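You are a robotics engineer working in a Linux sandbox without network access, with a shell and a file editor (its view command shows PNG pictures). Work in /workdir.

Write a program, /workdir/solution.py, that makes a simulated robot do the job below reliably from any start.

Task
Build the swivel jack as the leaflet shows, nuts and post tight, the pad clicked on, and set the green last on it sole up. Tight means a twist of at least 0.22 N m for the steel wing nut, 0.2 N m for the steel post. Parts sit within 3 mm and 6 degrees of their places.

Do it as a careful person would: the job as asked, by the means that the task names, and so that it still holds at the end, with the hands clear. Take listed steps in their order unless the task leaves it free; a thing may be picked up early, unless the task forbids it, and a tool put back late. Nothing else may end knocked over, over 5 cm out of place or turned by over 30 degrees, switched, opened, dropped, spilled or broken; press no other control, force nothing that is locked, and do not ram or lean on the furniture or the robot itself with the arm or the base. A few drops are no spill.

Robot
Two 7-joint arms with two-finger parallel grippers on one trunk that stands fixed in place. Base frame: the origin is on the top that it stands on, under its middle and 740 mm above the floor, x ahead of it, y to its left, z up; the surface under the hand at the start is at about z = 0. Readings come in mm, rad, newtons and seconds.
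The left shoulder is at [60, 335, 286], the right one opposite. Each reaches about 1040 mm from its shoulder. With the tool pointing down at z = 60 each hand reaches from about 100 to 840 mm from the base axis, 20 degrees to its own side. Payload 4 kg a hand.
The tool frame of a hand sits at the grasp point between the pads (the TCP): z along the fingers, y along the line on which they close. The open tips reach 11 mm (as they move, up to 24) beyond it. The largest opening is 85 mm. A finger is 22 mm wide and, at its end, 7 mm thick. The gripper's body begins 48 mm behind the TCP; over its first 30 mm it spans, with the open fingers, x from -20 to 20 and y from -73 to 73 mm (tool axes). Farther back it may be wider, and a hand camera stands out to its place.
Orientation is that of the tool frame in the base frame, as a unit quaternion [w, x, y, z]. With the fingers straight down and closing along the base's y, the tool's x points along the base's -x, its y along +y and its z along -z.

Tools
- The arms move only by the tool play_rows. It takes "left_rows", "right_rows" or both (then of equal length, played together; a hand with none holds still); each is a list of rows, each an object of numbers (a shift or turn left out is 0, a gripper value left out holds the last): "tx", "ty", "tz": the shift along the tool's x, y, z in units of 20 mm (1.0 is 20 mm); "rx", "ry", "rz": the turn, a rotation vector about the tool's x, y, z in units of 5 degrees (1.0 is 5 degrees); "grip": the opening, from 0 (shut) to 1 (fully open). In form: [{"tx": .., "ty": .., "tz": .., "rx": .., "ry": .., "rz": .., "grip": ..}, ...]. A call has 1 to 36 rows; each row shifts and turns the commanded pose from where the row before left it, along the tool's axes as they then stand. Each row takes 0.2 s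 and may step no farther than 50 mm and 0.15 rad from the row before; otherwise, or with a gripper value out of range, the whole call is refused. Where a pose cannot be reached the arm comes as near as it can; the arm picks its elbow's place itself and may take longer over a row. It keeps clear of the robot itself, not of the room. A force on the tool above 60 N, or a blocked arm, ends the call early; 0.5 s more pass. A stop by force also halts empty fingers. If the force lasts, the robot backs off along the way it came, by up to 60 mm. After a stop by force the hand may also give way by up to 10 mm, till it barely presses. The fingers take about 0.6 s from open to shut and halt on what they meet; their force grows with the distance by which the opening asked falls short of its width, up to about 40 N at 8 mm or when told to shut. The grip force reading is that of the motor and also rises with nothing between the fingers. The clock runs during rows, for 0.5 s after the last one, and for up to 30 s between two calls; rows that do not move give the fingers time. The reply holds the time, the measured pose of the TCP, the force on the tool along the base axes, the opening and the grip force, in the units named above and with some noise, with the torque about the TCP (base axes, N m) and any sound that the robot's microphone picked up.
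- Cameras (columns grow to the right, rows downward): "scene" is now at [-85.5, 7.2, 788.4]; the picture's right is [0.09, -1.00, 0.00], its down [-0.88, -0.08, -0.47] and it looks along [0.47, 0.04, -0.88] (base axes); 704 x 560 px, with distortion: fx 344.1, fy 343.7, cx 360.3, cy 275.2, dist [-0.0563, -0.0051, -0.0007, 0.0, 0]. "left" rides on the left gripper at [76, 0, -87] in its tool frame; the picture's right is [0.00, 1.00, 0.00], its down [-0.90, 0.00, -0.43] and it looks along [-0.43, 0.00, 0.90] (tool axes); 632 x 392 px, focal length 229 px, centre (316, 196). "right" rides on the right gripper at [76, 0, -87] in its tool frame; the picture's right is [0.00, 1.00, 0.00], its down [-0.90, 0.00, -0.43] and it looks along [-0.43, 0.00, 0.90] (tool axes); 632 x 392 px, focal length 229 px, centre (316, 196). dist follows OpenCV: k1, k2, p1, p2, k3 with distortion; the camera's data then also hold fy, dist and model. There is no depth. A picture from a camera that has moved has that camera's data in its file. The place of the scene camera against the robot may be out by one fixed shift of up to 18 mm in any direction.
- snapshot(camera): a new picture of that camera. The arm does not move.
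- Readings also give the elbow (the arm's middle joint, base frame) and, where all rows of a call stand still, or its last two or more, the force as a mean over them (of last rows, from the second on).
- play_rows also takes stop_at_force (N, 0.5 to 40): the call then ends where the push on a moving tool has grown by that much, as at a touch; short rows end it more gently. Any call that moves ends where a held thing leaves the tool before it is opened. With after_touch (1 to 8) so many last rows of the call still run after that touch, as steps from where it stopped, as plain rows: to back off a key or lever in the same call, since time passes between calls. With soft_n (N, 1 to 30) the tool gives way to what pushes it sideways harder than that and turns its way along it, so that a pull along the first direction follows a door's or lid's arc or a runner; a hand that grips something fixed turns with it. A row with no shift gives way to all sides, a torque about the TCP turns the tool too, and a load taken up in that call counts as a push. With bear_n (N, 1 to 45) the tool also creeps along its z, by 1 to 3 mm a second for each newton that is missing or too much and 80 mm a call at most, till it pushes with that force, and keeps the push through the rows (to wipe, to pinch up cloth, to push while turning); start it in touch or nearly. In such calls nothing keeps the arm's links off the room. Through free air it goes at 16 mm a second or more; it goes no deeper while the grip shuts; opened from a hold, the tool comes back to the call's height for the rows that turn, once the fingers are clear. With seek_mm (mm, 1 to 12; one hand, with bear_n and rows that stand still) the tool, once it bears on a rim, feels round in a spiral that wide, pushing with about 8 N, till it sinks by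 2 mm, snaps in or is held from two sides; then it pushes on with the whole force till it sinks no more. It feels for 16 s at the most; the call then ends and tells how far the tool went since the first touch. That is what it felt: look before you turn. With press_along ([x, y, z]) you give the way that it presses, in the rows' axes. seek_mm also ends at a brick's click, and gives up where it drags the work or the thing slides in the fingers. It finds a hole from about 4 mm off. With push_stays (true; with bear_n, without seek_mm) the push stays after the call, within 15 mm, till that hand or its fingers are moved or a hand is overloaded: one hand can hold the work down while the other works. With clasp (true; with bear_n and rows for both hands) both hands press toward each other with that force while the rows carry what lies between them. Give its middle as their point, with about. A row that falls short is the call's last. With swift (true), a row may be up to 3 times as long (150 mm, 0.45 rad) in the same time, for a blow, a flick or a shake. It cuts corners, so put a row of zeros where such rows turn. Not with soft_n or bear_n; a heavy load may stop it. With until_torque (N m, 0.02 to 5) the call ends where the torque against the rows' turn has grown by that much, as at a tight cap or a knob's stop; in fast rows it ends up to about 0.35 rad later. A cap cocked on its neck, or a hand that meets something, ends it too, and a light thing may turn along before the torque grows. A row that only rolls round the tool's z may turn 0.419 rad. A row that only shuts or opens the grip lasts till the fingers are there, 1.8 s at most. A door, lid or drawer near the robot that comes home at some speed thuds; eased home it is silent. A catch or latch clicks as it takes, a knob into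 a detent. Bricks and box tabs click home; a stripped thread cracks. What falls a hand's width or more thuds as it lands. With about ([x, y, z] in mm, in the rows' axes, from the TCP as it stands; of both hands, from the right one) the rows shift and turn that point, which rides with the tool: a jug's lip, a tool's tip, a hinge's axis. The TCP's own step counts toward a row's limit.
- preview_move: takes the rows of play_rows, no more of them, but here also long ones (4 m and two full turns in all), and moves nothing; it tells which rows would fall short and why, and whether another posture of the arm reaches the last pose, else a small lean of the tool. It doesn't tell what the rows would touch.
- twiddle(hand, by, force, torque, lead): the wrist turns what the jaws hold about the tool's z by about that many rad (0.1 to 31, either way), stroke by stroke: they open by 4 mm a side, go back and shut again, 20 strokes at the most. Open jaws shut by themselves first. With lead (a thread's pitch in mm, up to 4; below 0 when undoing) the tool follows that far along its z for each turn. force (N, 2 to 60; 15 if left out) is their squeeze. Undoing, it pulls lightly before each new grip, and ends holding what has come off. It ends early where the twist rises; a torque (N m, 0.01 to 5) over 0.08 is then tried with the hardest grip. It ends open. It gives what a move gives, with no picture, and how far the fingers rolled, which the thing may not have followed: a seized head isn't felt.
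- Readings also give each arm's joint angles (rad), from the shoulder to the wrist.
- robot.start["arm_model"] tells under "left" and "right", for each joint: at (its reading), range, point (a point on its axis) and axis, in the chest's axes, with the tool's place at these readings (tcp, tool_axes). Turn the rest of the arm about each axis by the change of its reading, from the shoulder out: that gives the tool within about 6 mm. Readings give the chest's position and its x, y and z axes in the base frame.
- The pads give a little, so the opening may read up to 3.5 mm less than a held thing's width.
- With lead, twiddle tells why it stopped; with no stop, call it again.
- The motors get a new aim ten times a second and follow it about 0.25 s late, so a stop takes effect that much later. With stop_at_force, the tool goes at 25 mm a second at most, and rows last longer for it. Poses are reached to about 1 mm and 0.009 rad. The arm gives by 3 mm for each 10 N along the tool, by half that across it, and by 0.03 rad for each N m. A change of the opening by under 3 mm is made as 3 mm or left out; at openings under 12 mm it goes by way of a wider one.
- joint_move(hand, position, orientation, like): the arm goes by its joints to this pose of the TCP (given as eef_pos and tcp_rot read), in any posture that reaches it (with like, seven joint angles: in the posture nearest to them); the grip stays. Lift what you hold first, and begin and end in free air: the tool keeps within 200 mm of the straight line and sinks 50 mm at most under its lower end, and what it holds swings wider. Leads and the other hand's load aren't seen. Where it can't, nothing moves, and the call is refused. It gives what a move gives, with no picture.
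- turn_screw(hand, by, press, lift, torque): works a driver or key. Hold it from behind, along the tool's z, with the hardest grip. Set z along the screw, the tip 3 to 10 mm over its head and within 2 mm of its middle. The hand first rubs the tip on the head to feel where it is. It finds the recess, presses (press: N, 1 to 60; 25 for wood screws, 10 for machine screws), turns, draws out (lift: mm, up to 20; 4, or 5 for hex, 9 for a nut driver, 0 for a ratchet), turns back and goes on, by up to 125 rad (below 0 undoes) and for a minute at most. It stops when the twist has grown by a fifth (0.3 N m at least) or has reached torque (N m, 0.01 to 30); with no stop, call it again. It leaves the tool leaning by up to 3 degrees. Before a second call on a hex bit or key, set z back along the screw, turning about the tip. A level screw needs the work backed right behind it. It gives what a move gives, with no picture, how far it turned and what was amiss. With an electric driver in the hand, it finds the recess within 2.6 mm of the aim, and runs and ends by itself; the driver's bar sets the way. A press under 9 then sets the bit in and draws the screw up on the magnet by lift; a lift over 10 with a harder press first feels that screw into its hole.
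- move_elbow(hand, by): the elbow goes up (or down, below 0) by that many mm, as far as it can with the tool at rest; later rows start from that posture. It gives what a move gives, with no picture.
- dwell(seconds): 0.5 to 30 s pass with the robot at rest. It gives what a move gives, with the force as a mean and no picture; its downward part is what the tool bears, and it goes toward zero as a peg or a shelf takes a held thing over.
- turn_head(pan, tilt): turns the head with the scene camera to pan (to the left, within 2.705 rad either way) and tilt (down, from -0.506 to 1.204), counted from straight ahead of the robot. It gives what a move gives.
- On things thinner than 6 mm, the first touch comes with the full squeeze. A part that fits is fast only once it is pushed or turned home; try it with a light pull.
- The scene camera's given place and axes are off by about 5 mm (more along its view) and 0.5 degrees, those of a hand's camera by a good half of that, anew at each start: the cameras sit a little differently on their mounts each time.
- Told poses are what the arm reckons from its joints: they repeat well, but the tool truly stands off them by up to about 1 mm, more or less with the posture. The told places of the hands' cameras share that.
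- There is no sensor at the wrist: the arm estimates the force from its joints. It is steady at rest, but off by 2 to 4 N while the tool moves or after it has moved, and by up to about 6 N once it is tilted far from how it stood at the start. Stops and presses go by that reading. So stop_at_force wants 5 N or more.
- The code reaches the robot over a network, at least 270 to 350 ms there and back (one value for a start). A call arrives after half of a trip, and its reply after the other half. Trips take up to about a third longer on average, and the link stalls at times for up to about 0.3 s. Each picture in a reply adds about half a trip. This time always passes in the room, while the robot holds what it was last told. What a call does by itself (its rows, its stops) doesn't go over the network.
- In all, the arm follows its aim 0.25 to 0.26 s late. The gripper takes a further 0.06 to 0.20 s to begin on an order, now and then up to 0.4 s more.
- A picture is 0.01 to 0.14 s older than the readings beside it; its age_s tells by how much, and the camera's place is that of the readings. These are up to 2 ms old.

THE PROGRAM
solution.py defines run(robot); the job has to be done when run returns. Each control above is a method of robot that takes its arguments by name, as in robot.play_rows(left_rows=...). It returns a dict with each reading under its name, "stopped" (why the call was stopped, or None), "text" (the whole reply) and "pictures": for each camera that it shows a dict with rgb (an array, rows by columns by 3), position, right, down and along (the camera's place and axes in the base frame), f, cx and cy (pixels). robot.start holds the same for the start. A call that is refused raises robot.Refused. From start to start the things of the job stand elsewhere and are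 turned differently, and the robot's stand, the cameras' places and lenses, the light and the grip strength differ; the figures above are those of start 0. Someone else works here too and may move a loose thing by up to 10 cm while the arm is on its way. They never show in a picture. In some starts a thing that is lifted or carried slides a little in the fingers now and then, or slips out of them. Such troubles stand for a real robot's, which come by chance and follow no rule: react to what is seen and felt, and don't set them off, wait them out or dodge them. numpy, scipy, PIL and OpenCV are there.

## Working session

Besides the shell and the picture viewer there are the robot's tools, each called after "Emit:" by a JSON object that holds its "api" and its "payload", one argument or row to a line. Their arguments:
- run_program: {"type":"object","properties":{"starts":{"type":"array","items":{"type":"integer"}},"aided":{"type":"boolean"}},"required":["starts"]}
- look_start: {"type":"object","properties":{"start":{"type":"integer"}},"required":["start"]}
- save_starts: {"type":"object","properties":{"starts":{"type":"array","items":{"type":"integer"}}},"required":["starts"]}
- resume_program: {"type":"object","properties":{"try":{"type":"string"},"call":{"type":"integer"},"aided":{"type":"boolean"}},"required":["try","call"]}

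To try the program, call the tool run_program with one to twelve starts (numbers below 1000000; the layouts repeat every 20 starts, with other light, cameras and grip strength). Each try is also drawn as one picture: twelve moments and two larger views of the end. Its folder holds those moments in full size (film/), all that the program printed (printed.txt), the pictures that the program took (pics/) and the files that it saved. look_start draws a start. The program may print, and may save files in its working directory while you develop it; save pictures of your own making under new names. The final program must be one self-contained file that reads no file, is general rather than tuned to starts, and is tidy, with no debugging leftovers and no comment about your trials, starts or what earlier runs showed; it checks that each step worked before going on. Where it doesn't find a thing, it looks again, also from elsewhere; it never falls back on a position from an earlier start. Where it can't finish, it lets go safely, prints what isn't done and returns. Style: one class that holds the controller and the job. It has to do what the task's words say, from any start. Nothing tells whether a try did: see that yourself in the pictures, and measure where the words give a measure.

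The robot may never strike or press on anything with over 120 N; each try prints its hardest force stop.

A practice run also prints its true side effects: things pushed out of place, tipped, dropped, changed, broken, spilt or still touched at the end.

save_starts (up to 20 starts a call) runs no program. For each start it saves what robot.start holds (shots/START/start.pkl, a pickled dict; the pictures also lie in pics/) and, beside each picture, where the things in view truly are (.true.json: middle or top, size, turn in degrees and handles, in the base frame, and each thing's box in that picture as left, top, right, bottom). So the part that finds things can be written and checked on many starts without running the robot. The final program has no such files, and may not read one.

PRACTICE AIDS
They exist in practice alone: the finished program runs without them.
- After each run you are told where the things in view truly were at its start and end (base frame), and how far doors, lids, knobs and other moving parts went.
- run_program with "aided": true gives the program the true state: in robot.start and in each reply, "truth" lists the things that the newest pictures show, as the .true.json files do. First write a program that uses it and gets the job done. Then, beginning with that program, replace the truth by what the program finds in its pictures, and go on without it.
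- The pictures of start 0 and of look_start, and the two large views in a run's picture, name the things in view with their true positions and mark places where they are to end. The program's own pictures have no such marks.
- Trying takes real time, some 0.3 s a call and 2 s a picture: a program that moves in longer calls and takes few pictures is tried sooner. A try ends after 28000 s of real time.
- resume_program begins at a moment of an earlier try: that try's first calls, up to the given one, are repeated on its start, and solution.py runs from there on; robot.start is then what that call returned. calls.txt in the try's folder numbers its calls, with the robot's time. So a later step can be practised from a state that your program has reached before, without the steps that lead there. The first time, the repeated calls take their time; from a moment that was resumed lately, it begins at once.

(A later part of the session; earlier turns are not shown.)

```bash
cd /workdir && cat src/h_job.py src/k_build.py src/z_run.py
```

```text
    def survey(self):
        """Finds the bed, calibrates both hand cameras on it and notes where the parts lie."""
        T = self.find_bed(self.view_of("scene", self.robot.start["pictures"]["scene"]))
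        for hand, y in product(HANDS, (100, 300, -100)):
            if T is None:
                self.make_way(hand)
                view = self.look_at(hand, (300, y, 20), distance=380)
                T = self.find_bed(view) if view else None
        if T is None:
            raise RuntimeError("the bed plate was not found")
        self.set_out(T)
        views = []
        for hand, side, nearest in (("right", 1, -130), ("left", -1, -30)):
            self.make_way(hand)
            lookouts = [(260 * side, 150, 180, 300), (260 * side, nearest, 180, 300), (20 * side, 0, 180 + 85 * side, 250),
                        (0, 20 - 70 * side, 180, 280), (0, 0, 180 - 85 * side, 250)]
            seen = [self.look_at(hand, apply(T, (x, y, 0)), [yaw, yaw - 25, yaw + 25], distance)
                    for x, y, yaw, distance in lookouts]
            seen = [view for view in seen if view]
            if len(seen) < 3:
                raise RuntimeError(f"the {hand} hand does not get over the bed plate")
            starts = [T] + [place for place in map(self.find_bed, seen[-3:]) if place is not None]
            starts.append(part_way(starts[-1], starts[min(1, len(starts) - 1)], 0.5))
            T = max((calibrate(BED, start, seen) for start in starts), key=lambda fitted: fitted.support).T
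            self.mount[hand] = calibrate(BED, T, seen).mount
            if edge_support(BED, T, seen) < 0.25:
                raise RuntimeError(f"the {hand} camera does not see the bed plate clearly")
            self.set_out(T)
            views += seen
        self.spot(self.missing(), views)
        for name in ("last", "swivel arm", "sleeve", "spindle foot"):  # the tall ones, which a hand could run into
            self.loose(name)

    def known(self, name):
        found = [thing for thing in self.things if thing.name == name and not thing.built]
        return max(found, key=lambda thing: thing.score, default=None)

    def search(self, name, near):
        """Looks for such a part where it was last, then all over, and closely at whatever is a little like it."""
        spots = [apply(self.bed.T, (x, y, 0)) for x in (300, 100, -120, -330, 480, -500) for y in (170, 20, -140)]
        views, hints = [], []
        if near is not None:
            hints.append(np.r_[near[:2], 15])
            spots = 3 * hints + sorted(spots, key=lambda spot: np.linalg.norm(spot - near))
        while spots and not self.known(name):
            spot = spots.pop(0)
            hand = "left" if spot[1] > 150 else "right"
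            self.make_way(hand)
            view = self.look_at(hand, spot, [*np.roll([225, 135, 180], -len(views)), 265, 95], 230 + KINDS[name].radius)
            if view:
                mark_plates(view, self.built())
                views.append(view)
                self.spot(self.missing(), views[-3:])
                for score, _, T in self.candidates([name], [view], self.obstacles())[:1]:
                    at = apply(T, KINDS[name].middle)
                    if score > KINDS[name].least / 2 and all(np.linalg.norm(at - hint) > 70 for hint in hints):
                        hints.append(at)
                        spots = [at, at, *spots]
        return views

    def loose(self, name, near=None):
        """A loose part of that name. If none is seen clearly, whatever is most like it is laid on the open board."""
        for _ in range(3):
            views = self.search(name, near)
            if self.known(name):
                return self.known(name)
            self.spot([name] * (near is not None), views[:4], 0.3)
            doubtful = self.known(name)
            if doubtful is None:
                break
            self.shift(doubtful)
            self.forget(doubtful)
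            near = doubtful.T[:3, 3]
        raise RuntimeError(f"the {name} was not found")

    def knows(self, thing):
        return any(thing is other for other in self.things)

    def forget(self, thing):
        self.things = [other for other in self.things if other is not thing]

    def confirm(self, thing, view):
        """Measures a loose thing again with a new view. False if it is no longer there."""
        shape, others, views = thing.shape, self.obstacles(thing), [view, *thing.views[:2]]
        T = fit(shape, thing.T, [view], (3, 3, 0.5, 1, 1, 5), (6, 4, 3, 2), others)
        score, T = self.measure(shape, T, views, others)
        if score < 0.3:
            score, T = self.measure(shape, T, views, others, True)
        fresh = self.likeness(shape, T, [view], others)
        if fresh < 0.35 and shape.radius < 40:  # it may have rolled since the earlier views
            pixel = project(view, apply(T, shape.body))[0]
            for start in self.guesses(shape, view, evidence_of(view, shape.colour, others), pixel):
                rival, place = self.measure(shape, start, [view], others)
                if rival > max(1.35 * fresh, shape.least):
                    score, fresh, T, views = rival, rival / 1.35, place, [view]
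        if fresh < 0.7 * shape.least and edge_support(shape, T, [view], others) < 0.27:
            return False
        thing.T, thing.score, thing.views = T, max(score, 0.01), views
        return True

    def review(self, view, target):
        """Checks the loose things around the target in a new view, and finds again those that have moved.

        A bystander that is neither confirmed nor found elsewhere stays an obstacle, with a score of 0.
        """
        mark_plates(view, self.built())
        around = [thing for thing in self.things if not thing.built and thing.hand is None and thing is not target
                  and gap(thing.T, target.T)[0] < 110 + thing.shape.radius
                  and unhidden(view, apply(thing.T, thing.shape.skin[::7]), self.obstacles(thing)).mean() > 0.8]
        doubted = [thing for thing in (*around, target) if not self.confirm(thing, view)]
        for thing in doubted:
            self.forget(thing)
        self.spot(self.missing(), [view])
        for thing in doubted:
            if thing is not target and thing.name in self.missing():
                thing.score = 0.0
                self.things.append(thing)

    # ------------------------------------------------------------ choosing a grip

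    def aliases(self, thing):
        """The poses that describe the thing for a grip: a round one with its x downhill, a lying nut on both wings."""
        shape, poses = thing.shape, [thing.T]
        if shape.reversible:
            poses.append(thing.T @ pose(2 * shape.middle * UP, UPSIDE_DOWN))
            poses = [T for T in poses if T[2, 2] > -0.3]
        if not shape.period:
            return [T @ spin(heading(-T[2, :3]) if tilt_of(T) > 1 else -heading(T[:3, 0])) for T in poses]
        if thing.name == "wing nut" and tilt_of(thing.T) > 60:
            T, rim = thing.T, pose((0, -8.2, 9.8))
            T = shifted(T, 8 * T[2, 0] * T[:3, 0] * (1, 1, 0)) @ spin(heading(T[2, :3]) - 90)
            return [T @ rim @ pose(turn=(max(0, 119 - tilt_of(T)), 0, 0)) @ inverse(rim)]
        return poses

    def grips(self, thing, place):
        """Ways to hold the thing clear of its floor and its seat, as (cost, its pose, the tool in its frame, width)."""
        shape, seat = thing.shape, place.seats()[0]
        under = apply(seat, shape.corners)[:, 2].min() + 2.0 - place.drop
        for T, hold in product(self.aliases(thing), shape.holds):
            line, later, tip = T @ hold.frame, seat @ hold.frame, finger_tip(hold.width)
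            lying, thin = tilt_of(line) > 60, hold.length < 5
            tips = box((-11, 11), np.outer((-1, 1), (hold.width / 2, hold.width / 2 + 15)).ravel(), (tip,))
            for yaw, lean, offset in product(range(0, 360, hold.step), LEANS, (0, 6, -6) if thin else (0, 5, -5)):
                grip = pointing_down(yaw, lean) @ pose((offset, 0, (15 if lying else hold.depth) - tip))
                slant, seat_slant = slant_of(line @ grip), slant_of(later @ grip)
                if slant > (hold.slant if lying else 57) or seat_slant > place.slant or offset and (lying or not lean):
                    continue
                if lying:  # the fingers' lowest corner goes under the middle of the line
                    corner = apply(grip, tips[apply(line @ grip, tips)[:, 2].argmin()])
                    grip = shifted(grip, -corner[2] * min(1, slant / 30) * UP)
                for where, floor in ((later, under), (line, None)):
                    points = apply(where @ grip, tips)
                    floor = self.floor_under(points, 1) + 1 - 0.7 * thin if floor is None else floor
                    way = unit(where[2, :3] - where[2, :3] @ grip[:3, 1] * grip[:3, 1])
                    grip = shifted(grip, way * max(0, *floor - points[:, 2]) / max(0.3, where[2, :3] @ way))
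                along = apply(inverse(grip), np.outer(np.linspace(-0.5, 0.5, 21), hold.length * UP))
                held = ((np.abs(along[:, 0]) < 10) & (along[:, 2] < tip)).mean() * hold.length
                if held > 2.2:
                    cost = (seat_slant / 30) ** 2 + (slant / 40) ** 2 + 5 / held + abs(offset) / 25
                    cost += 3 * thin / max(0.5, tip - along[10, 2])
                    cost += 6 * abs((line @ grip)[2, 1]) * lying + 2 * (hold is not shape.holds[0])
                    yield cost, T, hold.frame @ grip, hold.width

    def shun(self, hand, T):
        self.shunned.append((hand, T))

    def wariness(self, hand, T):
        """A cost for poses like those at which this hand has failed before, or with the wrist where it was then."""
        return sum(1.2 * (np.array(gap(T, failed)) < (25, 20)).all() + 0.7 * (np.linalg.norm(wrist_of(T) - wrist_of(failed)) < 40)
                   for other, failed in self.shunned if other == hand)

    def fits_at(self, hand, T, opening, others, rises=(0, 12, 30, 55)):
        """Whether the open hand comes down to T without touching anything."""
        return all(clearance(hand_shape(opening), shifted(T, rise * UP), others, 3) > 0.6 for rise in rises)

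    def landing(self, hand, thing, place, grip, width, start):
        """The best of the place's seats for this grip, as (cost, the thing's pose there), or None."""
        options, others = [], self.obstacles(thing)
        for seat, yaw in product(place.seats(), range(0, 360, place.keyed or 15)):
            seat = pose(seat[:3, 3], (spin(yaw) @ seat)[:3, :3])
            T = shifted(seat @ grip, place.drop * UP)
            cost = strain_at(hand, T, shifted(T, (place.entry + 40) * UP), *rolled(T, place.sweep, 120))
            cost += abs(winding(hand, T) - place.sweep / 2) / 30 if place.sweep else overwound(hand, T)
            cost += abs(unwound(hand, start, T)) / 200
            options += [(cost + self.wariness(hand, T), seat, T)] * int(cost < 5)
        for cost, seat, T in sorted(options, key=lambda option: option[0]):
            if self.fits_at(hand, T, width + 7, others) and clearance(
                    thing.shape, shifted(seat, (place.entry + 2) * UP), others, 3) > -1 and all(
                    clearance(hand_shape(width), shifted(S, 30 * UP), self.fixtures[:1], 30) > 18
                    for S in (T, *rolled(T, place.sweep, 45))):
                return cost, seat
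        return None

    def plans(self, thing, place):
        """Grips with which one hand can both take the thing and put it in its place, the best first."""
        options, others, landings, ready = [], self.obstacles(thing), {}, []
        for (cost, T, grip, width), hand in product(self.grips(thing, place), HANDS):
            at = T @ grip
            cost += abs(unwound(hand, self.tool(hand), at)) / 200 + gap(self.tool(hand), at)[0] / 500
            options.append((cost + overwound(hand, at), hand, T, grip, width))
        for cost, hand, T, grip, width in sorted(options, key=lambda option: option[0]):
            while ready and ready[0].cost < cost + 0.3:
                yield ready.pop(0)
            at = T @ grip
            cost += strain_at(hand, at, shifted(at, 60 * UP)) + self.wariness(hand, at)
            key = hand, *grip[2].round(2), round(heading(grip[:3, 1])) * bool(place.keyed)
            if cost == np.inf or landings.get(key, True) is None:
                continue
            spare = next((spare for spare in (18, 11, 6) if self.fits_at(
                hand, at, min(width + spare, FULLY_OPEN), [*others, (thing.shape, T)])), None)
            if spare is not None and self.fits_at(hand, at, width + 2, others, (0.8,)):
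                landings[key] = self.landing(hand, thing, place, grip, width, at)
                if landings[key] is not None:
                    ready.append(Record(cost=cost + landings[key][0] + (18 - spare) / 10, hand=hand, at=at, grip=grip,
                                        width=width, opening=width + spare, seat=landings[key][1]))
                    ready.sort(key=lambda plan: plan.cost)
        yield from ready

    # ------------------------------------------------------------ picking up and putting in

    def hover(self, hand, T, least):
        """T raised by at least that much, and until the hand is well clear of everything."""
        poses = [shifted(T, rise * UP) for rise in least + np.arange(0, 121, 10)]
        return max(poses, key=lambda T: min(12, round(self.room(hand, T, 13) / 2) * 2))

    def rehearsed(self, plan, place):
        """Whether the arm, as it now stands, can go on to the grip and from there to the seat."""
        goal = plan.seat @ plan.grip
        over = shifted(goal, (place.entry + 40) * UP)
        return self.in_reach(plan.hand, [self.aimed[plan.hand], plan.at, *course(
            plan.hand, self.aimed[plan.hand], over, over[2, 3], pace=(90, 30)), goal, *rolled(goal, place.sweep, 60)])

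    def approach(self, thing, place):
        """Brings a hand over the thing and measures it from there. Returns the plan, or None if there is none."""
        from_above = False
        for _ in range(8):
            plan = next(self.plans(thing, place), None)
            if plan is None:
                return None
            hand, view = plan.hand, None
            self.make_way(hand)
            if slant_of(plan.at) > 25 and not from_above:
                yaw = yaw_between(pointing_down(0), upright(plan.at))
                view = self.look_at(hand, apply(thing.T, thing.shape.middle), [yaw, yaw + 40, yaw - 40], 190, (0, -15))
            elif self.travel(hand, self.hover(hand, plan.at, 65), [plan.at], FULLY_OPEN):
                view = self.look(hand)
            else:
                self.shun(hand, plan.at)
            from_above = True
            if view is not None:
                self.review(view, thing)
                if not self.knows(thing):
                    return None
                if thing.name == "wing nut" and 60 < tilt_of(thing.T) < 110:
                    if not self.press_wings(hand, thing):
                        return None
                    continue
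                plan = next((plan for plan in islice(self.plans(thing, place), 6) if plan.hand == hand and (
                    gap(plan.at, self.tool(hand))[1] < 13 and np.hypot(*(plan.at - self.tool(hand))[:2, 3]) < 15)), None)
                if plan and self.rehearsed(plan, place):
                    plan.pinpointed = place.fine and slant_of(plan.at) < 15
                    if plan.pinpointed:
                        T, share = self.pinpoint(hand, thing.shape, thing.T, view, lambda: self.obstacles(thing))
                        plan.at = shifted(plan.at, (T - thing.T)[:3, 3] - share)
                    return plan
                if plan:
                    self.shun(hand, plan.seat @ plan.grip)
        return None

    def meeting_place(self):
        """In the air between the arms, with the last on its side and its sole toward the right hand."""
        seats = [pose((450, y, 300), (-90, 0, 0)) @ spin(yaw) @ pose((45, 0, -55)) for y in (90, 20, 160) for yaw in (0, 180)]
        return self.place(lambda: seats, keyed=360, drop=50, slant=180)

    def hand_over(self, plan, place):
        """Passes the last to the other hand, which takes it by the sole. Returns the seat for that grip, or None."""
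        giver, taker, thing = plan.hand, partner(plan.hand), self.held[plan.hand]
        if not self.travel(giver, plan.seat @ inverse(thing.in_hand)) or not self.holding(giver):
            return None
        views = [self.look(giver)]
        T = fit(thing.shape, self.tool(giver) @ thing.in_hand, views, (3, 3, 3, 3, 3, 3), (8, 6, 4, 3, 2))
        options = []
        for yaw in (0, 180):
            grip = pose((-28, 0, 14), (0, 0, yaw))
            landing = self.landing(taker, thing, place, grip, WAIST, T @ grip)
            if landing:
                options.append((landing[0] + strain_at(taker, T @ grip) + overwound(taker, T @ grip), grip, landing[1]))
        if not options:
            return None
        _, grip, seat = min(options, key=lambda option: option[0])
        if not self.travel(taker, T @ grip @ pose((0, 0, -80)), [T @ grip], FULLY_OPEN):
            return None
        T = fit(thing.shape, T, [*views, self.look(taker)], (3, 3, 3, 3, 3, 3), (8, 6, 4, 3, 2))
        self.glide(taker, T @ grip, 5, stop_at_force=10)
        self.set_opening(taker, 0)
        if abs(self.width(taker) - WAIST) > 8:
            self.set_opening(taker, FULLY_OPEN)
            self.glide(taker, self.aimed[taker] @ pose((0, 0, -80)))
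            return None
        self.held[giver] = None
        self.note_held(taker, thing, inverse(self.tool(taker)) @ T, self.look(taker))
        self.set_opening(giver, FULLY_OPEN)
        self.glide(giver, self.aimed[giver] @ pose((0, 0, -70)))
        T = fit(thing.shape, T, [self.look(giver)], (3, 3, 0.7, 1.5, 1.5, 1.5), (8, 6, 4, 3, 2), axes=T[:3, :3])
        self.note_held(taker, thing, inverse(self.tool(taker)) @ T, self.look(taker))
        self.park(giver)
        return seat

    def sight_last(self, hand, place, goal):
        """The last hides the jack from its own hand's camera, so the other hand looks at both from two sides."""
        last, pin, views = self.held[hand], place.on, []
        for yaws in ([45, 55, 65], [95, 85, 105]):
            view = self.look_at(partner(hand), apply(pin.T, (0, 0, 70)), yaws, 240, (-70, -55))
            if view and self.refit_bed(view):
                self.refit(view, pin)
                view.pin = pin.T
                views.append(view)
            elif view:
                self.find_bed_again(partner(hand))
        self.make_way(hand)
        for view in views:
            view.T = shifted(view.T, (pin.T - view.pin)[:3, 3])
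        shape, tool, sole = last.shape, self.tool(hand), self.look(hand)
        others = [*self.obstacles(), (hand_shape(WAIST).in_view, tool)]
        poses = [fit(shape, tool @ pose(turn=(0, pivot, 0)) @ last.in_hand, [*views, sole], (5, 1, 5, 1, 8, 1),
                     (10, 7, 5, 4, 3, 2, 2), others, tool[:3, :3]) for pivot in (0, 6, -6, 12, -12, 20, -20)]
        T = max(poses, key=lambda T: edge_support(shape, T, views, others))
        T = fit(shape, T, views, (2, 2, 0.3, 0.01, 0.01, 0.01), (3, 2, 2), others)
        seen = edge_support(shape, T, views, others) > 0.2
        if seen:
            last.in_hand = inverse(tool) @ T
        return seen

    def ease_on(self, hand, place, goal):
        """Lowers the last onto its pin without feeling for it, since a push would swing it round in the fingers."""
        self.lower(hand, goal, place.entry, -0.7, 8)
        return self.height_over(hand, goal) < 11 and self.holding(hand)

    def rests_on_jack(self, last, hand, T):
        """Looks whether the last has stayed as it was set. It is not touched again once it has been let go."""
        view = self.look_at(hand, apply(T, last.shape.middle), distance=300) or self.look(hand)
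        last.T = fit(last.shape, T, [view], (3, 3, 1.5, 1.5, 1.5, 3), (8, 6, 4, 3, 2))
        if max(gap(last.T, T)) > 6 or self.likeness(last.shape, last.T, [view], ()) < last.shape.least:
            raise RuntimeError("the last was not seen to sit on the jack")
        last.built, last.on_bed = True, inverse(self.bed.T) @ last.T
        return True

    def set_last(self, place):
        near = None
        for _ in range(3):
            thing, plan = self.fetch("last", self.meeting_place(), near)
            seat = self.hand_over(plan, place)
            if seat is not None and self.deliver(partner(plan.hand), seat, place):
                return thing
            near = apply(thing.T, thing.shape.middle)
        raise RuntimeError("the last could not be set on the jack")

    def build(self):
        """The leaflet's steps, in its order."""
        self.survey()
        bed, screwed = self.bed, dict(slant=1, sweep=180, drop=7.5, fine=True, fix=self.screw_on)
        self.fit_part("index block", self.place_on(bed, INDEX, 0, 10, 12, keyed=180))
        foot = self.fit_part("spindle foot", self.place_on(bed, SPINDLE, 0, 10, 24, keyed=180))
        studs = [self.thread_tip(bed, SPINDLE, y, STUD_TOP) for y in (-STUD, STUD)]
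        for stud in studs:
            self.fit_part("washer", self.place_on(stud, 0, 0, 20, 13, drop=6.5, fine=True, fix=self.start_in))
        for stud in studs:
            self.fit_part("wing nut", self.place_on(stud, 0, 0, 24, 9, **screwed))
        self.fit_part("bearing ring", self.place_on(foot, 0, 0, 28, 39))
        arm = self.fit_part("swivel arm", self.place_on(foot, 0, 0, 36, 31, keyed=360))
        self.fit_part("collar", self.place_on(foot, 0, 0, 50, 17))
        self.fit_part("index pin", self.place_on(arm, INDEX - SPINDLE, 0, 20, 30, drop=20, fix=self.start_in,
                                                 finish=self.lock_arm))
        post = self.fit_part("post", self.place_on(self.thread_tip(foot, 0, 0, SPINDLE_TOP), 0, 0, 58, 8, **screwed))
        pin = self.fit_part("brass pin", self.place_on(post, 0, 0, 72, 14, fine=True))
        for name, z in (("sleeve", 50), ("spacer", 108), ("spacer", 118), ("saddle", 128)):
            saddle = self.fit_part(name, self.place_on(arm, ROD - SPINDLE, 0, z, 138 - z))
        self.fit_part("pad", self.place_on(saddle, 0, 0, 144, 6, fine=True, finish=self.click_on))
        sole_up = pose((-LAST_HOLE, 0, LAST_HEIGHT), (180, 0, 0))
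        self.set_last(self.place_on(pin, 0, 0, 86, 28, sole_up, keyed=360, tries=10, sight=self.sight_last,
                                    fix=self.ease_on, finish=self.rests_on_jack))

    def work(self):
        """Does the job as far as it can, says what is left of it, and clears the hands."""
        try:
            self.build()
            print("The jack is built and the last sits on it." + " The pad was pressed but not heard to snap." * (not self.snapped))
        except Exception as trouble:
            built = [thing.name for thing in self.built()]
            left = [name for name in KINDS if built.count(name) < 1 + (name in PAIRS)]
            print(f"Stopped because {trouble}. Not fitted: {', '.join(left)}.")
        for hand in HANDS:
            self.put_down(hand)
            self.park(hand)


def run(robot):
    JackBuilder(robot).work()
```

```bash
cd /workdir && sed -n 1,300p src/i_put.py
```

```text
    def descend(self, hand, goal, opening):
        """Comes straight down to the goal with the fingers at that opening, unless they meet something."""
        start = self.aimed[hand]
        above = shifted(goal, (start[2, 3] - goal[2, 3] - 5) * UP)
        self.follow(hand, between(start, above, 5, 4) + between(above, goal, 5), opening, stop_at_force=9)

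    def press_wings(self, hand, nut):
        """Tips a wing nut from its hub, on which it would roll over in the grip, onto both of its wings."""
        T = self.aliases(nut)[0]
        outward = unit(T[:3, 2] * (1, 1, 0))
        spot = apply(T, (0, 1.8, 17)) + 11 * outward + finger_tip(22) * UP
        ends = [shifted(pointing_down(heading(outward) + turn), spot) for turn in (0, 180)]
        for end in sorted(ends, key=lambda end: abs(winding(hand, end))):
            over, near, touch = (shifted(end, z * UP - 4 * outward) for z in (45, 14, 5))
            if self.fits_at(hand, end, 22, self.obstacles(nut)) and self.travel(hand, over, [end], 22):
                self.follow(hand, between(self.aimed[hand], near, 5) + between(near, touch, 2) + between(touch, end, 2),
                            stop_at_force=9)
                self.rise(hand, 40, 10)
                nut.T, nut.views = T, []
                return True
        return False

    def take(self, thing, plan):
        """Grips the thing as planned, looks how it sits in the fingers and lifts it. False if they do not find it."""
        hand = plan.hand
        self.descend(hand, plan.at, plan.opening)
        if self.height_over(hand, plan.at) < 3:
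            slip = apply(inverse(self.tool(hand)), plan.at[:3, 3]) * (1, 0, 1)
            self.set_opening(hand, 0)
            if -5 < self.width(hand) - plan.width < 3:
                view, tool, planned = self.look(hand), self.tool(hand), shifted(inverse(plan.grip), slip)
                seen = inverse(tool) @ fit(thing.shape, tool @ planned, [view], (1.5, 1, 0.3, 0.2, 1, 0.3),
                                           (6, 4, 3, 2, 2), axes=tool[:3, :3])
                if plan.pinpointed and (np.array(gap(seen, planned)) < (2.5, 4)).all():
                    seen = shifted(planned, (0, (seen - planned)[1, 3], 0))
                thing.grip = plan.grip
                self.note_held(hand, thing, seen, view)
                self.rise(hand, 40, 15)
                return self.holding(hand)
            self.set_opening(hand, plan.opening)
        self.shun(hand, plan.at)
        self.rise(hand, 60)
        return False

    def note_held(self, hand, thing, in_hand, view):
        thing.hand, thing.in_hand, thing.width, self.held[hand] = hand, in_hand, self.width(hand), thing
        thing.seems = self.seeming(hand, in_hand, view, (5, 4, 3, 2, 2))[1]

    def gripping(self, hand):
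        return self.held[hand] is not None and abs(self.width(hand) - self.held[hand].width) < 4

    def holding(self, hand):
        """Whether the hand still holds its thing as it took it. One that has fallen is forgotten, to be found anew."""
        thing = self.held[hand]
        if thing and not self.gripping(hand):
            self.set_opening(hand, 0)
            if self.width(hand) < 2:
                thing.T, thing.hand, self.held[hand] = self.tool(hand) @ thing.in_hand, None, None
                self.forget(thing)
        return self.gripping(hand)

    def carried(self):
        return [(thing.shape, self.tool(hand) @ thing.in_hand) for hand, thing in self.held.items() if thing]

    def seeming(self, hand, start, view, reaches):
        """The edge support and the pose in the hand that best fits the view, if the thing is free to slide."""
        shape, tool = self.held[hand].shape, self.tool(hand)
        T = fit(shape, tool @ start, [view], (5, 1, 5, 0.2, 8, 0.3), reaches, axes=tool[:3, :3])
        return edge_support(shape, T, [view]), inverse(tool) @ T

    def regard(self, hand, view):
        """Follows the held thing if the view shows that it has slid in the fingers since it was last seen."""
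        thing = self.held[hand]
        support, seems = self.seeming(hand, thing.seems, view, (3, 2, 2))
        rival, elsewhere = self.seeming(hand, thing.seems, view, (14, 10, 7, 5, 4, 3, 2, 2))
        if rival > 0.05 + 1.2 * support:
            seems = elsewhere
        before, after = (apply(T, thing.shape.corners) for T in (thing.seems, seems))
        if np.linalg.norm(np.cross(unit(before - CAMERA), after - before), axis=1).mean() > 0.9:
            thing.in_hand, thing.seems = seems @ inverse(thing.seems) @ thing.in_hand, seems

    def move_bed(self, T):
        self.bed.T = T
        for thing in self.things:
            if thing.built and thing is not self.bed:
                thing.T = T @ thing.on_bed

    def refit_bed(self, view):
        """Measures the bed again in a new view. False if it is not there."""
        others = self.obstacles(self.bed) + self.carried()
        level = pose((*self.bed.T[:2, 3], BED_LEVEL), (0, 0, heading(self.bed.T[:3, 0])))
        T = fit(BED, level, [view], (1.5, 1.5, 0.3, 0.01, 0.01, 0.3), (5, 3, 2, 2), others)
        if edge_support(BED, T, [view], others) < 0.3:
            far = fit(BED, level, [view], (15, 15, 0.3, 0.01, 0.01, 10), (24, 18, 12, 8, 5, 3, 2, 2), others)
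            T = max((T, far), key=lambda T: edge_support(BED, T, [view], others) - 0.06 * (T is far))
        self.move_bed(T)
        return edge_support(BED, T, [view], others) > 0.2

    def refit(self, view, thing):
        """Measures a built part again where it sits on the bed. The swivel arm may have swung round."""
        if thing is self.bed:
            return
        shape, others, T = thing.shape, self.in_front_of(thing), self.bed.T @ thing.on_bed
        if thing.name == "swivel arm" and edge_support(shape, T, [view], others) < 0.2:
            T = T @ spin(max(range(-60, 61), key=lambda turn: edge_support(shape, T @ spin(turn), [view], others)
                             - 0.08 * bool(turn)))
        thing.T = fit(shape, T, [view], (0.4, 0.4, 0.02, 0.01, 0.01, 0.5), (3, 2, 2), others)
        thing.on_bed = inverse(self.bed.T) @ thing.T

    def in_front_of(self, thing):
        return self.carried() + (self.obstacles(thing) if self.knows(thing) else [])

    def find_bed_again(self, hand):
        view = self.look_at(hand, self.bed.T[:3, 3], distance=330)
        T = self.find_bed(view) if view and not self.refit_bed(view) else None
        if T is not None:
            self.move_bed(T @ spin(180 * (gap(T, self.bed.T)[1] > 90)))

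    def sight(self, hand, place, goal):
        """Measures the held thing and what it goes onto with the hand's own camera. False if the bed has moved off."""
        view, base = self.look(hand), place.on
        self.regard(hand, view)
        if not self.refit_bed(view):
            self.find_bed_again(hand)
            return False
        self.refit(view, base)
        if place.fine and slant_of(goal) < 15:
            forward = unit(self.tool(hand)[:3, 0] * (1, 1, 0))
            T, share = self.pinpoint(hand, base.shape, base.T, view, lambda: self.in_front_of(base))
            base.T = shifted(T, -(share @ forward) * forward)
        return True

    def aim(self, hand, place, seat):
        """Looks at the held thing over its place. Returns the tool's pose that seats it, or None."""
        thing = self.held[hand]
        goal = seat @ inverse(thing.in_hand)
        over = self.hover(hand, goal, place.entry + 36)
        if not self.travel(hand, over, [goal, *rolled(goal, place.sweep, 60)]) or not self.holding(hand):
            return None
        if not place.on:
            return goal
        if not place.sight(hand, place, goal) or not self.holding(hand):
            return None
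        exact = place.seats()[0]
        turn = yaw_between(exact, self.tool(hand) @ thing.in_hand)
        if place.keyed:
            turn = place.keyed * round(turn / place.keyed)
        return pose(exact[:3, 3], (spin(turn) @ exact)[:3, :3]) @ inverse(thing.in_hand)

    def lower(self, hand, goal, entry, end, force):
        """Lowers the held thing until the tool is `end` above the goal or meets something."""
        if not self.glide(hand, shifted(goal, (entry + 3) * UP), 12):
            off = 0.5 * (goal - self.tool(hand))[:3, 3] * (1, 1, 0)
            inside, last = (shifted(goal, off + z * UP) for z in (max(entry - 4, end), end))
            self.follow(hand, between(self.aimed[hand], inside, 1.2) + between(inside, last, 5), stop_at_force=force)

    def height_over(self, hand, goal):
        return self.tool(hand)[2, 3] - goal[2, 3]

    def press(self, hand, force, **options):
        """Pushes straight down with that force."""
        return self.follow(hand, [self.aimed[hand]] * 3, bear_n=force,
                           press_along=(-self.aimed[hand][2, :3]).tolist(), **options)

    def slide_in(self, hand, place, goal):
        """Slides the held thing onto its shaft or into its hole, feeling for it if need be."""
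        self.lower(hand, goal, place.entry, -0.7, 9)
        nearly = min(6, place.entry / 2)
        for width in (4, 6):
            if self.height_over(hand, goal) > nearly and self.holding(hand):
                self.rise(hand, 2)
                self.press(hand, 14, seek_mm=width)
        return self.height_over(hand, goal) < nearly and self.holding(hand)

    def start_in(self, hand, place, goal):
        """Starts the held thing in its hole or on its stud, from where it slides down by itself.

        Where it meets the rim it is lifted and tried a little aside, mostly along the camera's line of sight.
        """
        axes, sunk = spin(heading(goal[:3, 1]))[:3, [1, 0]], place.entry - 5
        for aside in [(x, 0) for x in (0, 1.6, -1.6, 3.2, -3.2)] + [*product((0.8, -0.8), (1.4, -1.4)), (0, 0)]:
            spot = shifted(goal, axes @ aside)
            self.lower(hand, spot, place.entry, place.drop, 6)
            if not self.holding(hand):
                break
            if self.height_over(hand, spot) < sunk:
                return True
            sunk = max(sunk, self.height_over(hand, spot) - 2.5)
            self.rise(hand, place.entry + 6 - (self.aimed[hand] - spot)[2, 3])
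        return False

    def set_down(self, hand, place, goal):
        self.lower(hand, goal, 4, place.drop / 2 - 0.5, 6)
        return self.holding(hand)

    def holds_fast(self, hand):
        """Whether the held thing withstands a light pull."""
        start = self.tool(hand)
        for _ in range(5):
            if self.force(hand)[2] > -7 and self.height_over(hand, start) < 3.5:
                self.rise(hand, 2)
        fast = self.force(hand)[2] <= -7 and self.holding(hand)
        self.rise(hand, GIVE * self.force(hand)[2] - self.height_over(hand, start))
        return fast

    def twist(self, hand):
        """The torque that the fingers were holding, found by opening them."""
        before = self.reading[hand + "_moment"][2]
        self.set_opening(hand, self.held[hand].width + 8)
        return before - self.reading[hand + "_moment"][2]

    def stroke(self, hand):
        """How far the tool can roll on from here, if it is then to roll back by half a turn; 0 if not at all."""
        start = self.aimed[hand]
        return next((angle for angle in (180, 165, 195, 150, 210, 120, 90, 60) if self.in_reach(
            hand, [start, *rolled(start, angle, 45), *rolled(start @ spin(angle), -180, 45)])), 0)

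    def regrip(self, hand, thread):
        """Opens, rolls back by half a turn and grips again. Returns how far the next stroke can go, if at all."""
        start = pose(thread.at, upright(self.aimed[hand])[:3, :3])
        if self.follow(hand, [self.aimed[hand], start, *rolled(start, -180)], self.held[hand].width + 8):
            return 0
        self.raise_elbow(hand, 130)
        if np.linalg.norm(self.tool(hand)[:3, 3] - thread.at) > 1.8:
            self.aimed[hand] = self.tool(hand)
            self.glide(hand, pose(thread.at, self.aimed[hand][:3, :3]))
        self.set_opening(hand, 0)
        return self.stroke(hand)

    def wind(self, hand, thread, angle, step, **options):
        """Turns the gripped thing clockwise along its thread. Returns the part of the angle that is left."""
        first = self.tool(hand)
        self.follow(hand, rolled(self.aimed[hand], angle, step), **options)
        done = (90 - yaw_between(first, self.tool(hand))) % 360 - 90
        thread.depth -= LEAD * done / 360
        if done > 140:
            thread.at[:2] += 0.4 * ((first + self.tool(hand))[:2, 3] / 2 - thread.at[:2])
        return angle - done

    def screw_on(self, hand, place, goal):
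        """Starts the held thing on its thread, unless it is on it already, and tightens it."""
        thing, angle = self.held[hand], place.sweep
        hold = thing.shape.holds[0]
        thing.grip = pose((hold.frame[2, 3] - hold.depth + finger_tip(hold.width)) * UP, thing.grip[:3, :3])
        thread = Record(at=(goal @ thing.in_hand)[:3, 3] + (thing.grip[2, 3] + place.drop) * UP, depth=0)
        if self.height_over(hand, goal) > place.entry + 10:
            self.lower(hand, goal, place.entry, 0, 7)
        else:
            angle = self.stroke(hand)
            if self.holds_fast(hand):
                return self.tighten(hand, thread, angle)
        for _ in range(3):
            if not (angle and self.holding(hand) and self.height_over(hand, goal) < place.entry + 4):
                break
            turning = rolled(self.aimed[hand] @ thing.in_hand, -angle, 10)
            self.follow(hand, [T @ inverse(thing.in_hand) for T in turning], bear_n=5)
            thread.depth = self.height_over(hand, goal)
            if self.gripping(hand) and self.holds_fast(hand):
                return self.tighten(hand, thread, 0)
            angle = self.gripping(hand) and self.regrip(hand, thread)
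        if self.held[hand] and not self.gripping(hand):
            self.let_go(hand, 50)
        return False

    def tighten(self, hand, thread, left):
        """Runs the thing down its thread in half turns, slowly at the end, until it withstands the twist."""
        for _ in range(24):
            left = left if left > 10 else self.regrip(hand, thread)
            if not left or not self.gripping(hand):
                break
            close = thread.depth < 3
            left = self.wind(hand, thread, left, 5 if close else 23, until_torque=0.4 if close else 0.7)
            if self.gripping(hand) and (left > 10 or self.reading["stopped"]):
                left, thread.depth = left - 4 + self.wind(hand, thread, 4, 2), 0
                if self.twist(hand) > TIGHT:
                    return True
                self.set_opening(hand, 0)
            if not self.gripping(hand):
                break
        self.let_go(hand, 50)
        return False

    def click_on(self, pad, hand, T):
        """Presses the pad onto its peg with the shut fingertips, harder and harder until it is heard to snap."""
        top = pose(apply(T, (0, 0, 12 + finger_tip(0))), upright(self.aimed[hand])[:3, :3])
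        if not self.snapped:
            self.set_opening(hand, 0)
            self.lower(hand, top, 6, -3, 7)
            for force in (15, 28, 45):
                if not self.snapped:
                    self.press(hand, force)
            if not self.snapped:
                self.rise(hand, -2.5, 1)
            self.follow(hand, between(self.aimed[hand], shifted(top, 50 * UP), 15))
            self.set_opening(hand, 50)
        return self.seated(pad, hand, T)

    def lock_arm(self, pin, hand, T):
        """Takes the index pin from above and swings the arm with it, until it sinks into the block's middle hole."""
        arm = next(thing for thing in self.things if thing.name == "swivel arm")
```

```bash
cd /workdir && sed -n 301,600p src/i_put.py
```

```text
        home = pose((SPINDLE, 0, 36))
        grips = [(hand, pose((INDEX - SPINDLE, 0, 42 + finger_tip(18))) @ pointing_down(yaw)) for hand in HANDS for yaw in (0, 180)]
        grips.sort(key=lambda pair: strain_at(pair[0], arm.T @ pair[1]) + overwound(pair[0], arm.T @ pair[1])
                   + 0.5 * (pair[0] != hand))
        pin.T = T
        for hand, grip in grips:
            self.make_way(hand)
            if not self.travel(hand, shifted(arm.T @ grip, 55 * UP), [shifted(arm.T @ grip, -16 * UP)], FULLY_OPEN):
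                continue
            view = self.look(hand)
            self.refit_bed(view)
            self.refit(view, arm)
            swivel = yaw_between(self.bed.T, arm.T)
            arc = [self.bed.T @ home @ spin(turn) @ grip for turn in np.linspace(swivel, 0, 2 + int(abs(swivel) / 3))]
            goal = shifted(arc[-1], -16 * UP)
            self.follow(hand, between(self.aimed[hand], arc[0], 5), 45, stop_at_force=9)
            self.set_opening(hand, 0)
            if self.width(hand) > 10:
                self.follow(hand, arc[1:] + between(arc[-1], goal, 2), stop_at_force=9)
                if self.height_over(hand, goal) > 8:
                    self.press(hand, 10, seek_mm=3)
                self.set_opening(hand, 30)
            self.rise(hand, 60)
            if self.seated(pin, hand, self.bed.T @ pose((INDEX, 0, 20))):
                arm.on_bed = home
                self.move_bed(self.bed.T)
                return True
        return False

    def let_go(self, hand, rise):
        thing = self.held[hand]
        thing.T = self.settled(thing.shape, self.levelled(thing.shape, self.tool(hand) @ thing.in_hand))
        thing.hand, thing.views, self.held[hand] = None, [], None
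        self.set_opening(hand, thing.width + 9)
        self.rise(hand, rise)

    def lift(self, hand, by):
        """Lifts what the hand holds, or lets go of it if it turns out to be stuck fast."""
        start = self.aimed[hand]
        if self.glide(hand, shifted(start, by * UP), 5, stop_at_force=14):
            if self.holding(hand) and self.height_over(hand, start) < 10:
                self.glide(hand, start, 5)
                self.let_go(hand, 30)
            self.rise(hand, by, 5)

    def seated(self, thing, hand, T):
        """Looks, if need be from another side, whether the thing sits at T, and if so counts it as built."""
        shape, thing.on_bed = thing.shape, inverse(self.bed.T) @ T
        for again in (False, True):
            view = self.look_at(hand, T[:3, 3], distance=200 + shape.radius) if again else self.look(hand)
            if view is not None:
                thing.built = True
                self.refit_bed(view)
                self.refit(view, thing)
                support = edge_support(shape, thing.T, [view], self.obstacles(thing))
                thing.built = support > (0.24 if thing.name == "washer" else 0.12) and (
                    shape.colour == GREY or colour_match(shape, thing.T, view, evidence_of(view, shape.colour, ()))[0] > 0.1)
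                if thing.built:
                    return True
        return False

    def complete(self, hand, place, goal):
        """Fixes the held thing in its place, lets go and checks it. If that fails, the hand may still hold it."""
        thing = self.held[hand]
        seat = goal @ thing.in_hand
        if not place.fix(hand, place, goal):
            self.lift(hand, place.entry + 15)
            return False
        turn = spin(yaw_between(goal, self.tool(hand)))
        self.let_go(hand, place.entry - place.drop + 45)
        return not place.on or place.finish(thing, hand, pose(seat[:3, 3], (turn @ seat)[:3, :3]))

    def deliver(self, hand, seat, place):
        """Takes the held thing to the place and puts it there, from another side if the first does not serve."""
        thing = self.held[hand]
        for _ in range(place.tries):
            goal = self.aim(hand, place, seat)
            if goal is not None:
                seat = goal @ thing.in_hand
                if slant_of(goal) > place.slant + 5:
                    break
                if self.complete(hand, place, goal):
                    return True
                if place.fine:
                    break
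            if not self.holding(hand):
                break
            grip = inverse(thing.in_hand)
            self.shun(hand, seat @ grip)
            seat = (self.landing(hand, thing, place, grip, thing.width, self.tool(hand)) or (0, seat))[1]
        return False

    def perch(self, hand, thing, place):
        """Looks for the thing anywhere on the shaft or thread of its place. Returns its pose, or None."""
        shape, landing = thing.shape, self.landing(hand, thing, place, thing.grip, thing.width, self.tool(hand))
        if not landing or not self.travel(hand, self.hover(hand, landing[1] @ thing.grip, place.entry + 40),
                                          opening=thing.width + 18):
            return None
        view = self.look(hand)
        self.refit_bed(view)
        place.on.T = self.bed.T @ getattr(place.on, "on_bed", np.eye(4))
        others, yaws = self.obstacles(), range(0, place.keyed or shape.period or 1, 360 if place.keyed else 10)
        poses = [shifted(place.seats()[0] @ spin(yaw), z * UP) for yaw in yaws for z in range(0, place.entry + 3, 2)]
        poses = sorted(poses, key=lambda T: -edge_support(shape, T, [view], others))[:4]
        poses = [fit(shape, T, [view], (0.5, 0.5, 1.5, 3, 3, 5), (3, 2, 2), others) for T in poses]
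        T = max(poses, key=lambda T: edge_support(shape, T, [view], others))
        return T if edge_support(shape, T, [view], others) > 0.24 else None

    def rescue(self, hand, thing, place):
        """Goes on with a thing that has left the fingers over its place and has stayed on its shaft or thread."""
        for _ in range(3):
            if self.held[hand] or np.linalg.norm((thing.T - place.seats()[0])[:2, 3]) > 25:
                break
            self.forget(thing)
            T = self.perch(hand, thing, place)
            if T is None:
                break
            self.things.append(thing)
            seat = place.seats()[0]
            thing.T, height = T, T[2, 3] - seat[2, 3]
            seats = [seat @ spin(yaw_between(seat, T) + yaw) for yaw in range(0, 360, thing.shape.period or 15)]
            if height < 3 and not place.sweep:
                if place.finish(thing, hand, seats[0]):
                    return True
                continue
            goal = min((seat @ thing.grip for seat in seats), key=lambda goal: abs(
                winding(hand, goal) - place.sweep / 2) + 30 * strain_at(hand, goal))
            at = shifted(goal, max(height, place.drop) * UP)
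            if self.go(hand, shifted(at, 40 * UP), [at]) and not self.glide(hand, at, 5, stop_at_force=9):
                self.set_opening(hand, 0)
                if abs(self.width(hand) - thing.width) < 4:
                    self.note_held(hand, thing, inverse(thing.grip), self.look(hand))
                    if self.complete(hand, place, goal):
                        return True
                    continue
            self.set_opening(hand, thing.width + 18)
            self.rise(hand, 50)
        return False

    def put_down(self, hand):
        """Sets what the hand holds, if anything, on a free spot of the board, about as it hangs in the hand."""
        askew, thing = not self.holding(hand), self.held[hand]
        if thing is None:
            return
        shape, erect = thing.shape, upright(self.tool(hand)) @ thing.in_hand
        rests = [self.levelled(shape, T) for T in (self.tool(hand) @ thing.in_hand, erect)]
        T = next((T for T in rests if slant_of(T @ inverse(thing.in_hand)) < 60), erect)
        if askew:  # it may hang a good deal lower than it was gripped
            self.rise(hand, 30)
            thing.in_hand = inverse(self.tool(hand)) @ T
        for spot, turn in product(self.free_spots(thing), (0, yaw_between(T, thing.T))):
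            seat = self.settled(shape, pose(spot) @ spin(turn) @ pose(turn=T[:3, :3]) @ pose(-shape.middle))
            goal = seat @ inverse(thing.in_hand)
            if clearance(shape, shifted(seat, 3 * UP), self.obstacles(), 1) > 0 and self.travel(
                    hand, self.hover(hand, goal, 25), [goal]):
                break
        lowest = apply(self.tool(hand) @ thing.in_hand, thing.shape.corners)[:, 2].min()
        self.glide(hand, shifted(self.aimed[hand], -(lowest + 30 * askew) * UP), 4, stop_at_force=7)
        self.let_go(hand, 60)

    def pinches(self, thing):
        """Ways to close the fingers on the thing's body just anyhow, as (cost, hand, the tool's pose, width)."""
        points, body = apply(thing.T, thing.shape.skin), apply(thing.T, thing.shape.solids[0].corners.mean(0))
        for yaw, lean, aside in product(range(0, 360, 15), (0, 12, -12, 28, -28), (0, 7, -7)):
            T = shifted(pointing_down(yaw, lean), body) @ pose((aside, 0, -17))
            local = apply(inverse(T), points)
            sides = np.percentile(local[np.abs(local[:, 0]) < 13, 1], (0, 100))
            T, width = T @ pose((0, sides.mean(), 0)), np.ptp(sides)
            if width < FULLY_OPEN - 10:
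                tips = apply(T, box((-11, 11), (-width / 2 - 12, 0, width / 2 + 12), (finger_tip(0.7 * width),)))
                lift = (self.floor_under(tips, 1) + 0.5 - tips[:, 2]).max()
                depth = body[2] + 3.5 - apply(T, (-aside, 0, finger_tip(width)))[2] - lift
                for hand in HANDS if depth > 1 else ():
                    at = shifted(T, lift * UP)
                    cost = width / 6 + 20 / depth + abs(lean) / 20 + abs(aside) / 8 + overwound(hand, at)
                    yield cost + strain_at(hand, at, shifted(at, 60 * UP)) + 2 * self.wariness(hand, at), hand, at, width

    def shift(self, thing):
        """Takes a thing that no proper grip serves from whichever side there is room, and lays it on a free spot."""
        options = ((hand, at, width) for cost, hand, at, width in sorted(self.pinches(thing), key=lambda way: way[0])
                   if cost < np.inf and self.fits_at(hand, at, width + 10, self.obstacles()))
        for hand, at, width in islice(options, 8):
            self.make_way(hand)
            self.shun(hand, at)
            if self.travel(hand, self.hover(hand, at, 50), [at], width + 10):
                self.descend(hand, at, width + 10)
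                self.set_opening(hand, 0)
                if self.width(hand) > 2.5:
                    self.note_held(hand, thing, inverse(self.tool(hand)) @ thing.T, self.look(hand))
                self.lift(hand, 40)
                self.put_down(hand)
                return

    # ------------------------------------------------------------ places

    def place(self, seats, **more):
        """Where a part can go: its seats, the turn between alike ones (0: any), and how it is put there."""
        usual = dict(on=None, keyed=0, entry=0, drop=0, slant=51, sweep=0, fine=False, tries=3, sight=self.sight,
                     fix=self.slide_in, finish=self.seated)
        return Record(seats=seats, **{**usual, **more})

    def place_on(self, base, x, y, z, entry, offset=np.eye(4), **more):
        """A place over a point of a built part, z above the bed's underside, reached `entry` below first touch."""
        def seats():
            return [pose((*apply(base.T, (x, y, 0))[:2], self.bed.T[2, 3] + z), self.bed.T[:3, :3]) @ offset]
        return self.place(seats, on=base, entry=entry, **more)

    def thread_tip(self, base, *at):
        T = base.T @ pose(at)
        return Record(name="thread", shape=THREAD_TIP, T=T, on_bed=inverse(self.bed.T) @ T)

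    def free_spots(self, thing):
        """A few spots on the board with room around them for the thing and a hand, and last its own."""
        shape, others, apart = thing.shape, self.obstacles(thing)[2:], []
        spots = [apply(self.bed.T, (x, y, 0)) for x in range(-330, 331, 30) for y in range(-45, 166, 30)]
        spots = [(min(np.linalg.norm((apply(T, other.skin) - spot)[:, :2], axis=1).min() for other, T in others), spot)
                 for spot in spots if np.allclose(self.floor_under(spot + turned((shape.radius + 12, 0))), BOARD_TOP, atol=2)]
        spots.sort(key=lambda pair: np.linalg.norm(pair[1][:2] - (380, 0)) / 12 - min(pair[0], shape.radius + 55))
        for room, spot in spots:
            if len(apart) < 4 and room > shape.radius + 12 and all(np.linalg.norm(spot - other) > 80 for other in apart):
                apart.append(spot)
        return [*apart, apply(thing.T, shape.middle)]

    def leading_to(self, place, thing, poses):
        """Those of the poses from which the thing could be taken to the place with little trouble."""
        actual, rated = thing.T, []
        for T in poses:
            thing.T = T
            rated += [(plan.cost, T) for plan in islice(self.plans(thing, place), 1)]
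        thing.T = actual
        return [T for cost, T in rated if cost < min(cost for cost, _ in rated) + 1.5]

    def resting_places(self, thing, place):
        """Places on the board from which the thing is easier to take: standing, or else lying another way."""
        shape, spots = thing.shape, self.free_spots(thing)

        def laid(turns):
            return [self.settled(shape, pose(spot) @ turn @ pose(-shape.middle)) for turn in turns for spot in spots]
        if thing.name != "index pin":
            standing = self.leading_to(place, thing, laid(map(spin, range(0, shape.period or 1, 30))))
            if standing and thing.name == "wing nut" and tilt_of(thing.T) > 45:
                for lean in (24, 36):  # it is let go leaning on its rim, and tips upright
                    leaning = [self.settled(shape, T @ pose(turn=(lean, 0, 0))) for T in standing]
                    place = self.place(lambda seats=leaning: seats, keyed=180, drop=3, slant=67, fix=self.set_down)
                    yield place
            elif standing:
                place = self.place(lambda: standing, keyed=shape.period, fix=self.set_down)
                yield place
        if tilt_of(thing.T) > 45:
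            level = self.levelled(shape, self.aliases(thing)[0])
            lying = self.leading_to(place, thing, laid(spin(yaw - heading(level[:3, 2])) @ pose(turn=level[:3, :3])
                                                       for yaw in range(0, 360, 45)))
            if lying:
                yield self.place(lambda: lying, keyed=360, drop=2, fix=self.set_down)

    def fetch(self, name, place, near):
        """Picks up a part of that name in a grip that suits the place, by way of the board if no one grip serves."""
        stuck = False
        for _ in range(12):
            for hand in HANDS:
                self.put_down(hand)
            thing = self.loose(name, near)
            for target in chain([place], self.resting_places(thing, place)):
                plan = self.approach(thing, target)
                if plan or not self.knows(thing):
                    break
            if plan and self.take(thing, plan):
                if target is place:
                    return thing, plan
                self.deliver(plan.hand, plan.seat, target)
                stuck = False
            elif self.knows(thing) and thing.hand is None:
                if stuck:
                    self.shift(thing)
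                self.forget(thing)
                stuck = not stuck
            near = apply(thing.T, thing.shape.middle)
        raise RuntimeError(f"the {name} could not be picked up")

    def fit_part(self, name, place):
        """Fetches a part of that name and puts it in its place."""
        near = None
        for _ in range(5):
            thing, plan = self.fetch(name, place, near)
            if self.deliver(plan.hand, plan.seat, place) or self.rescue(plan.hand, thing, place):
                return thing
            near = apply(thing.T, thing.shape.middle)
        raise RuntimeError(f"the {name} could not be put in its place")
```

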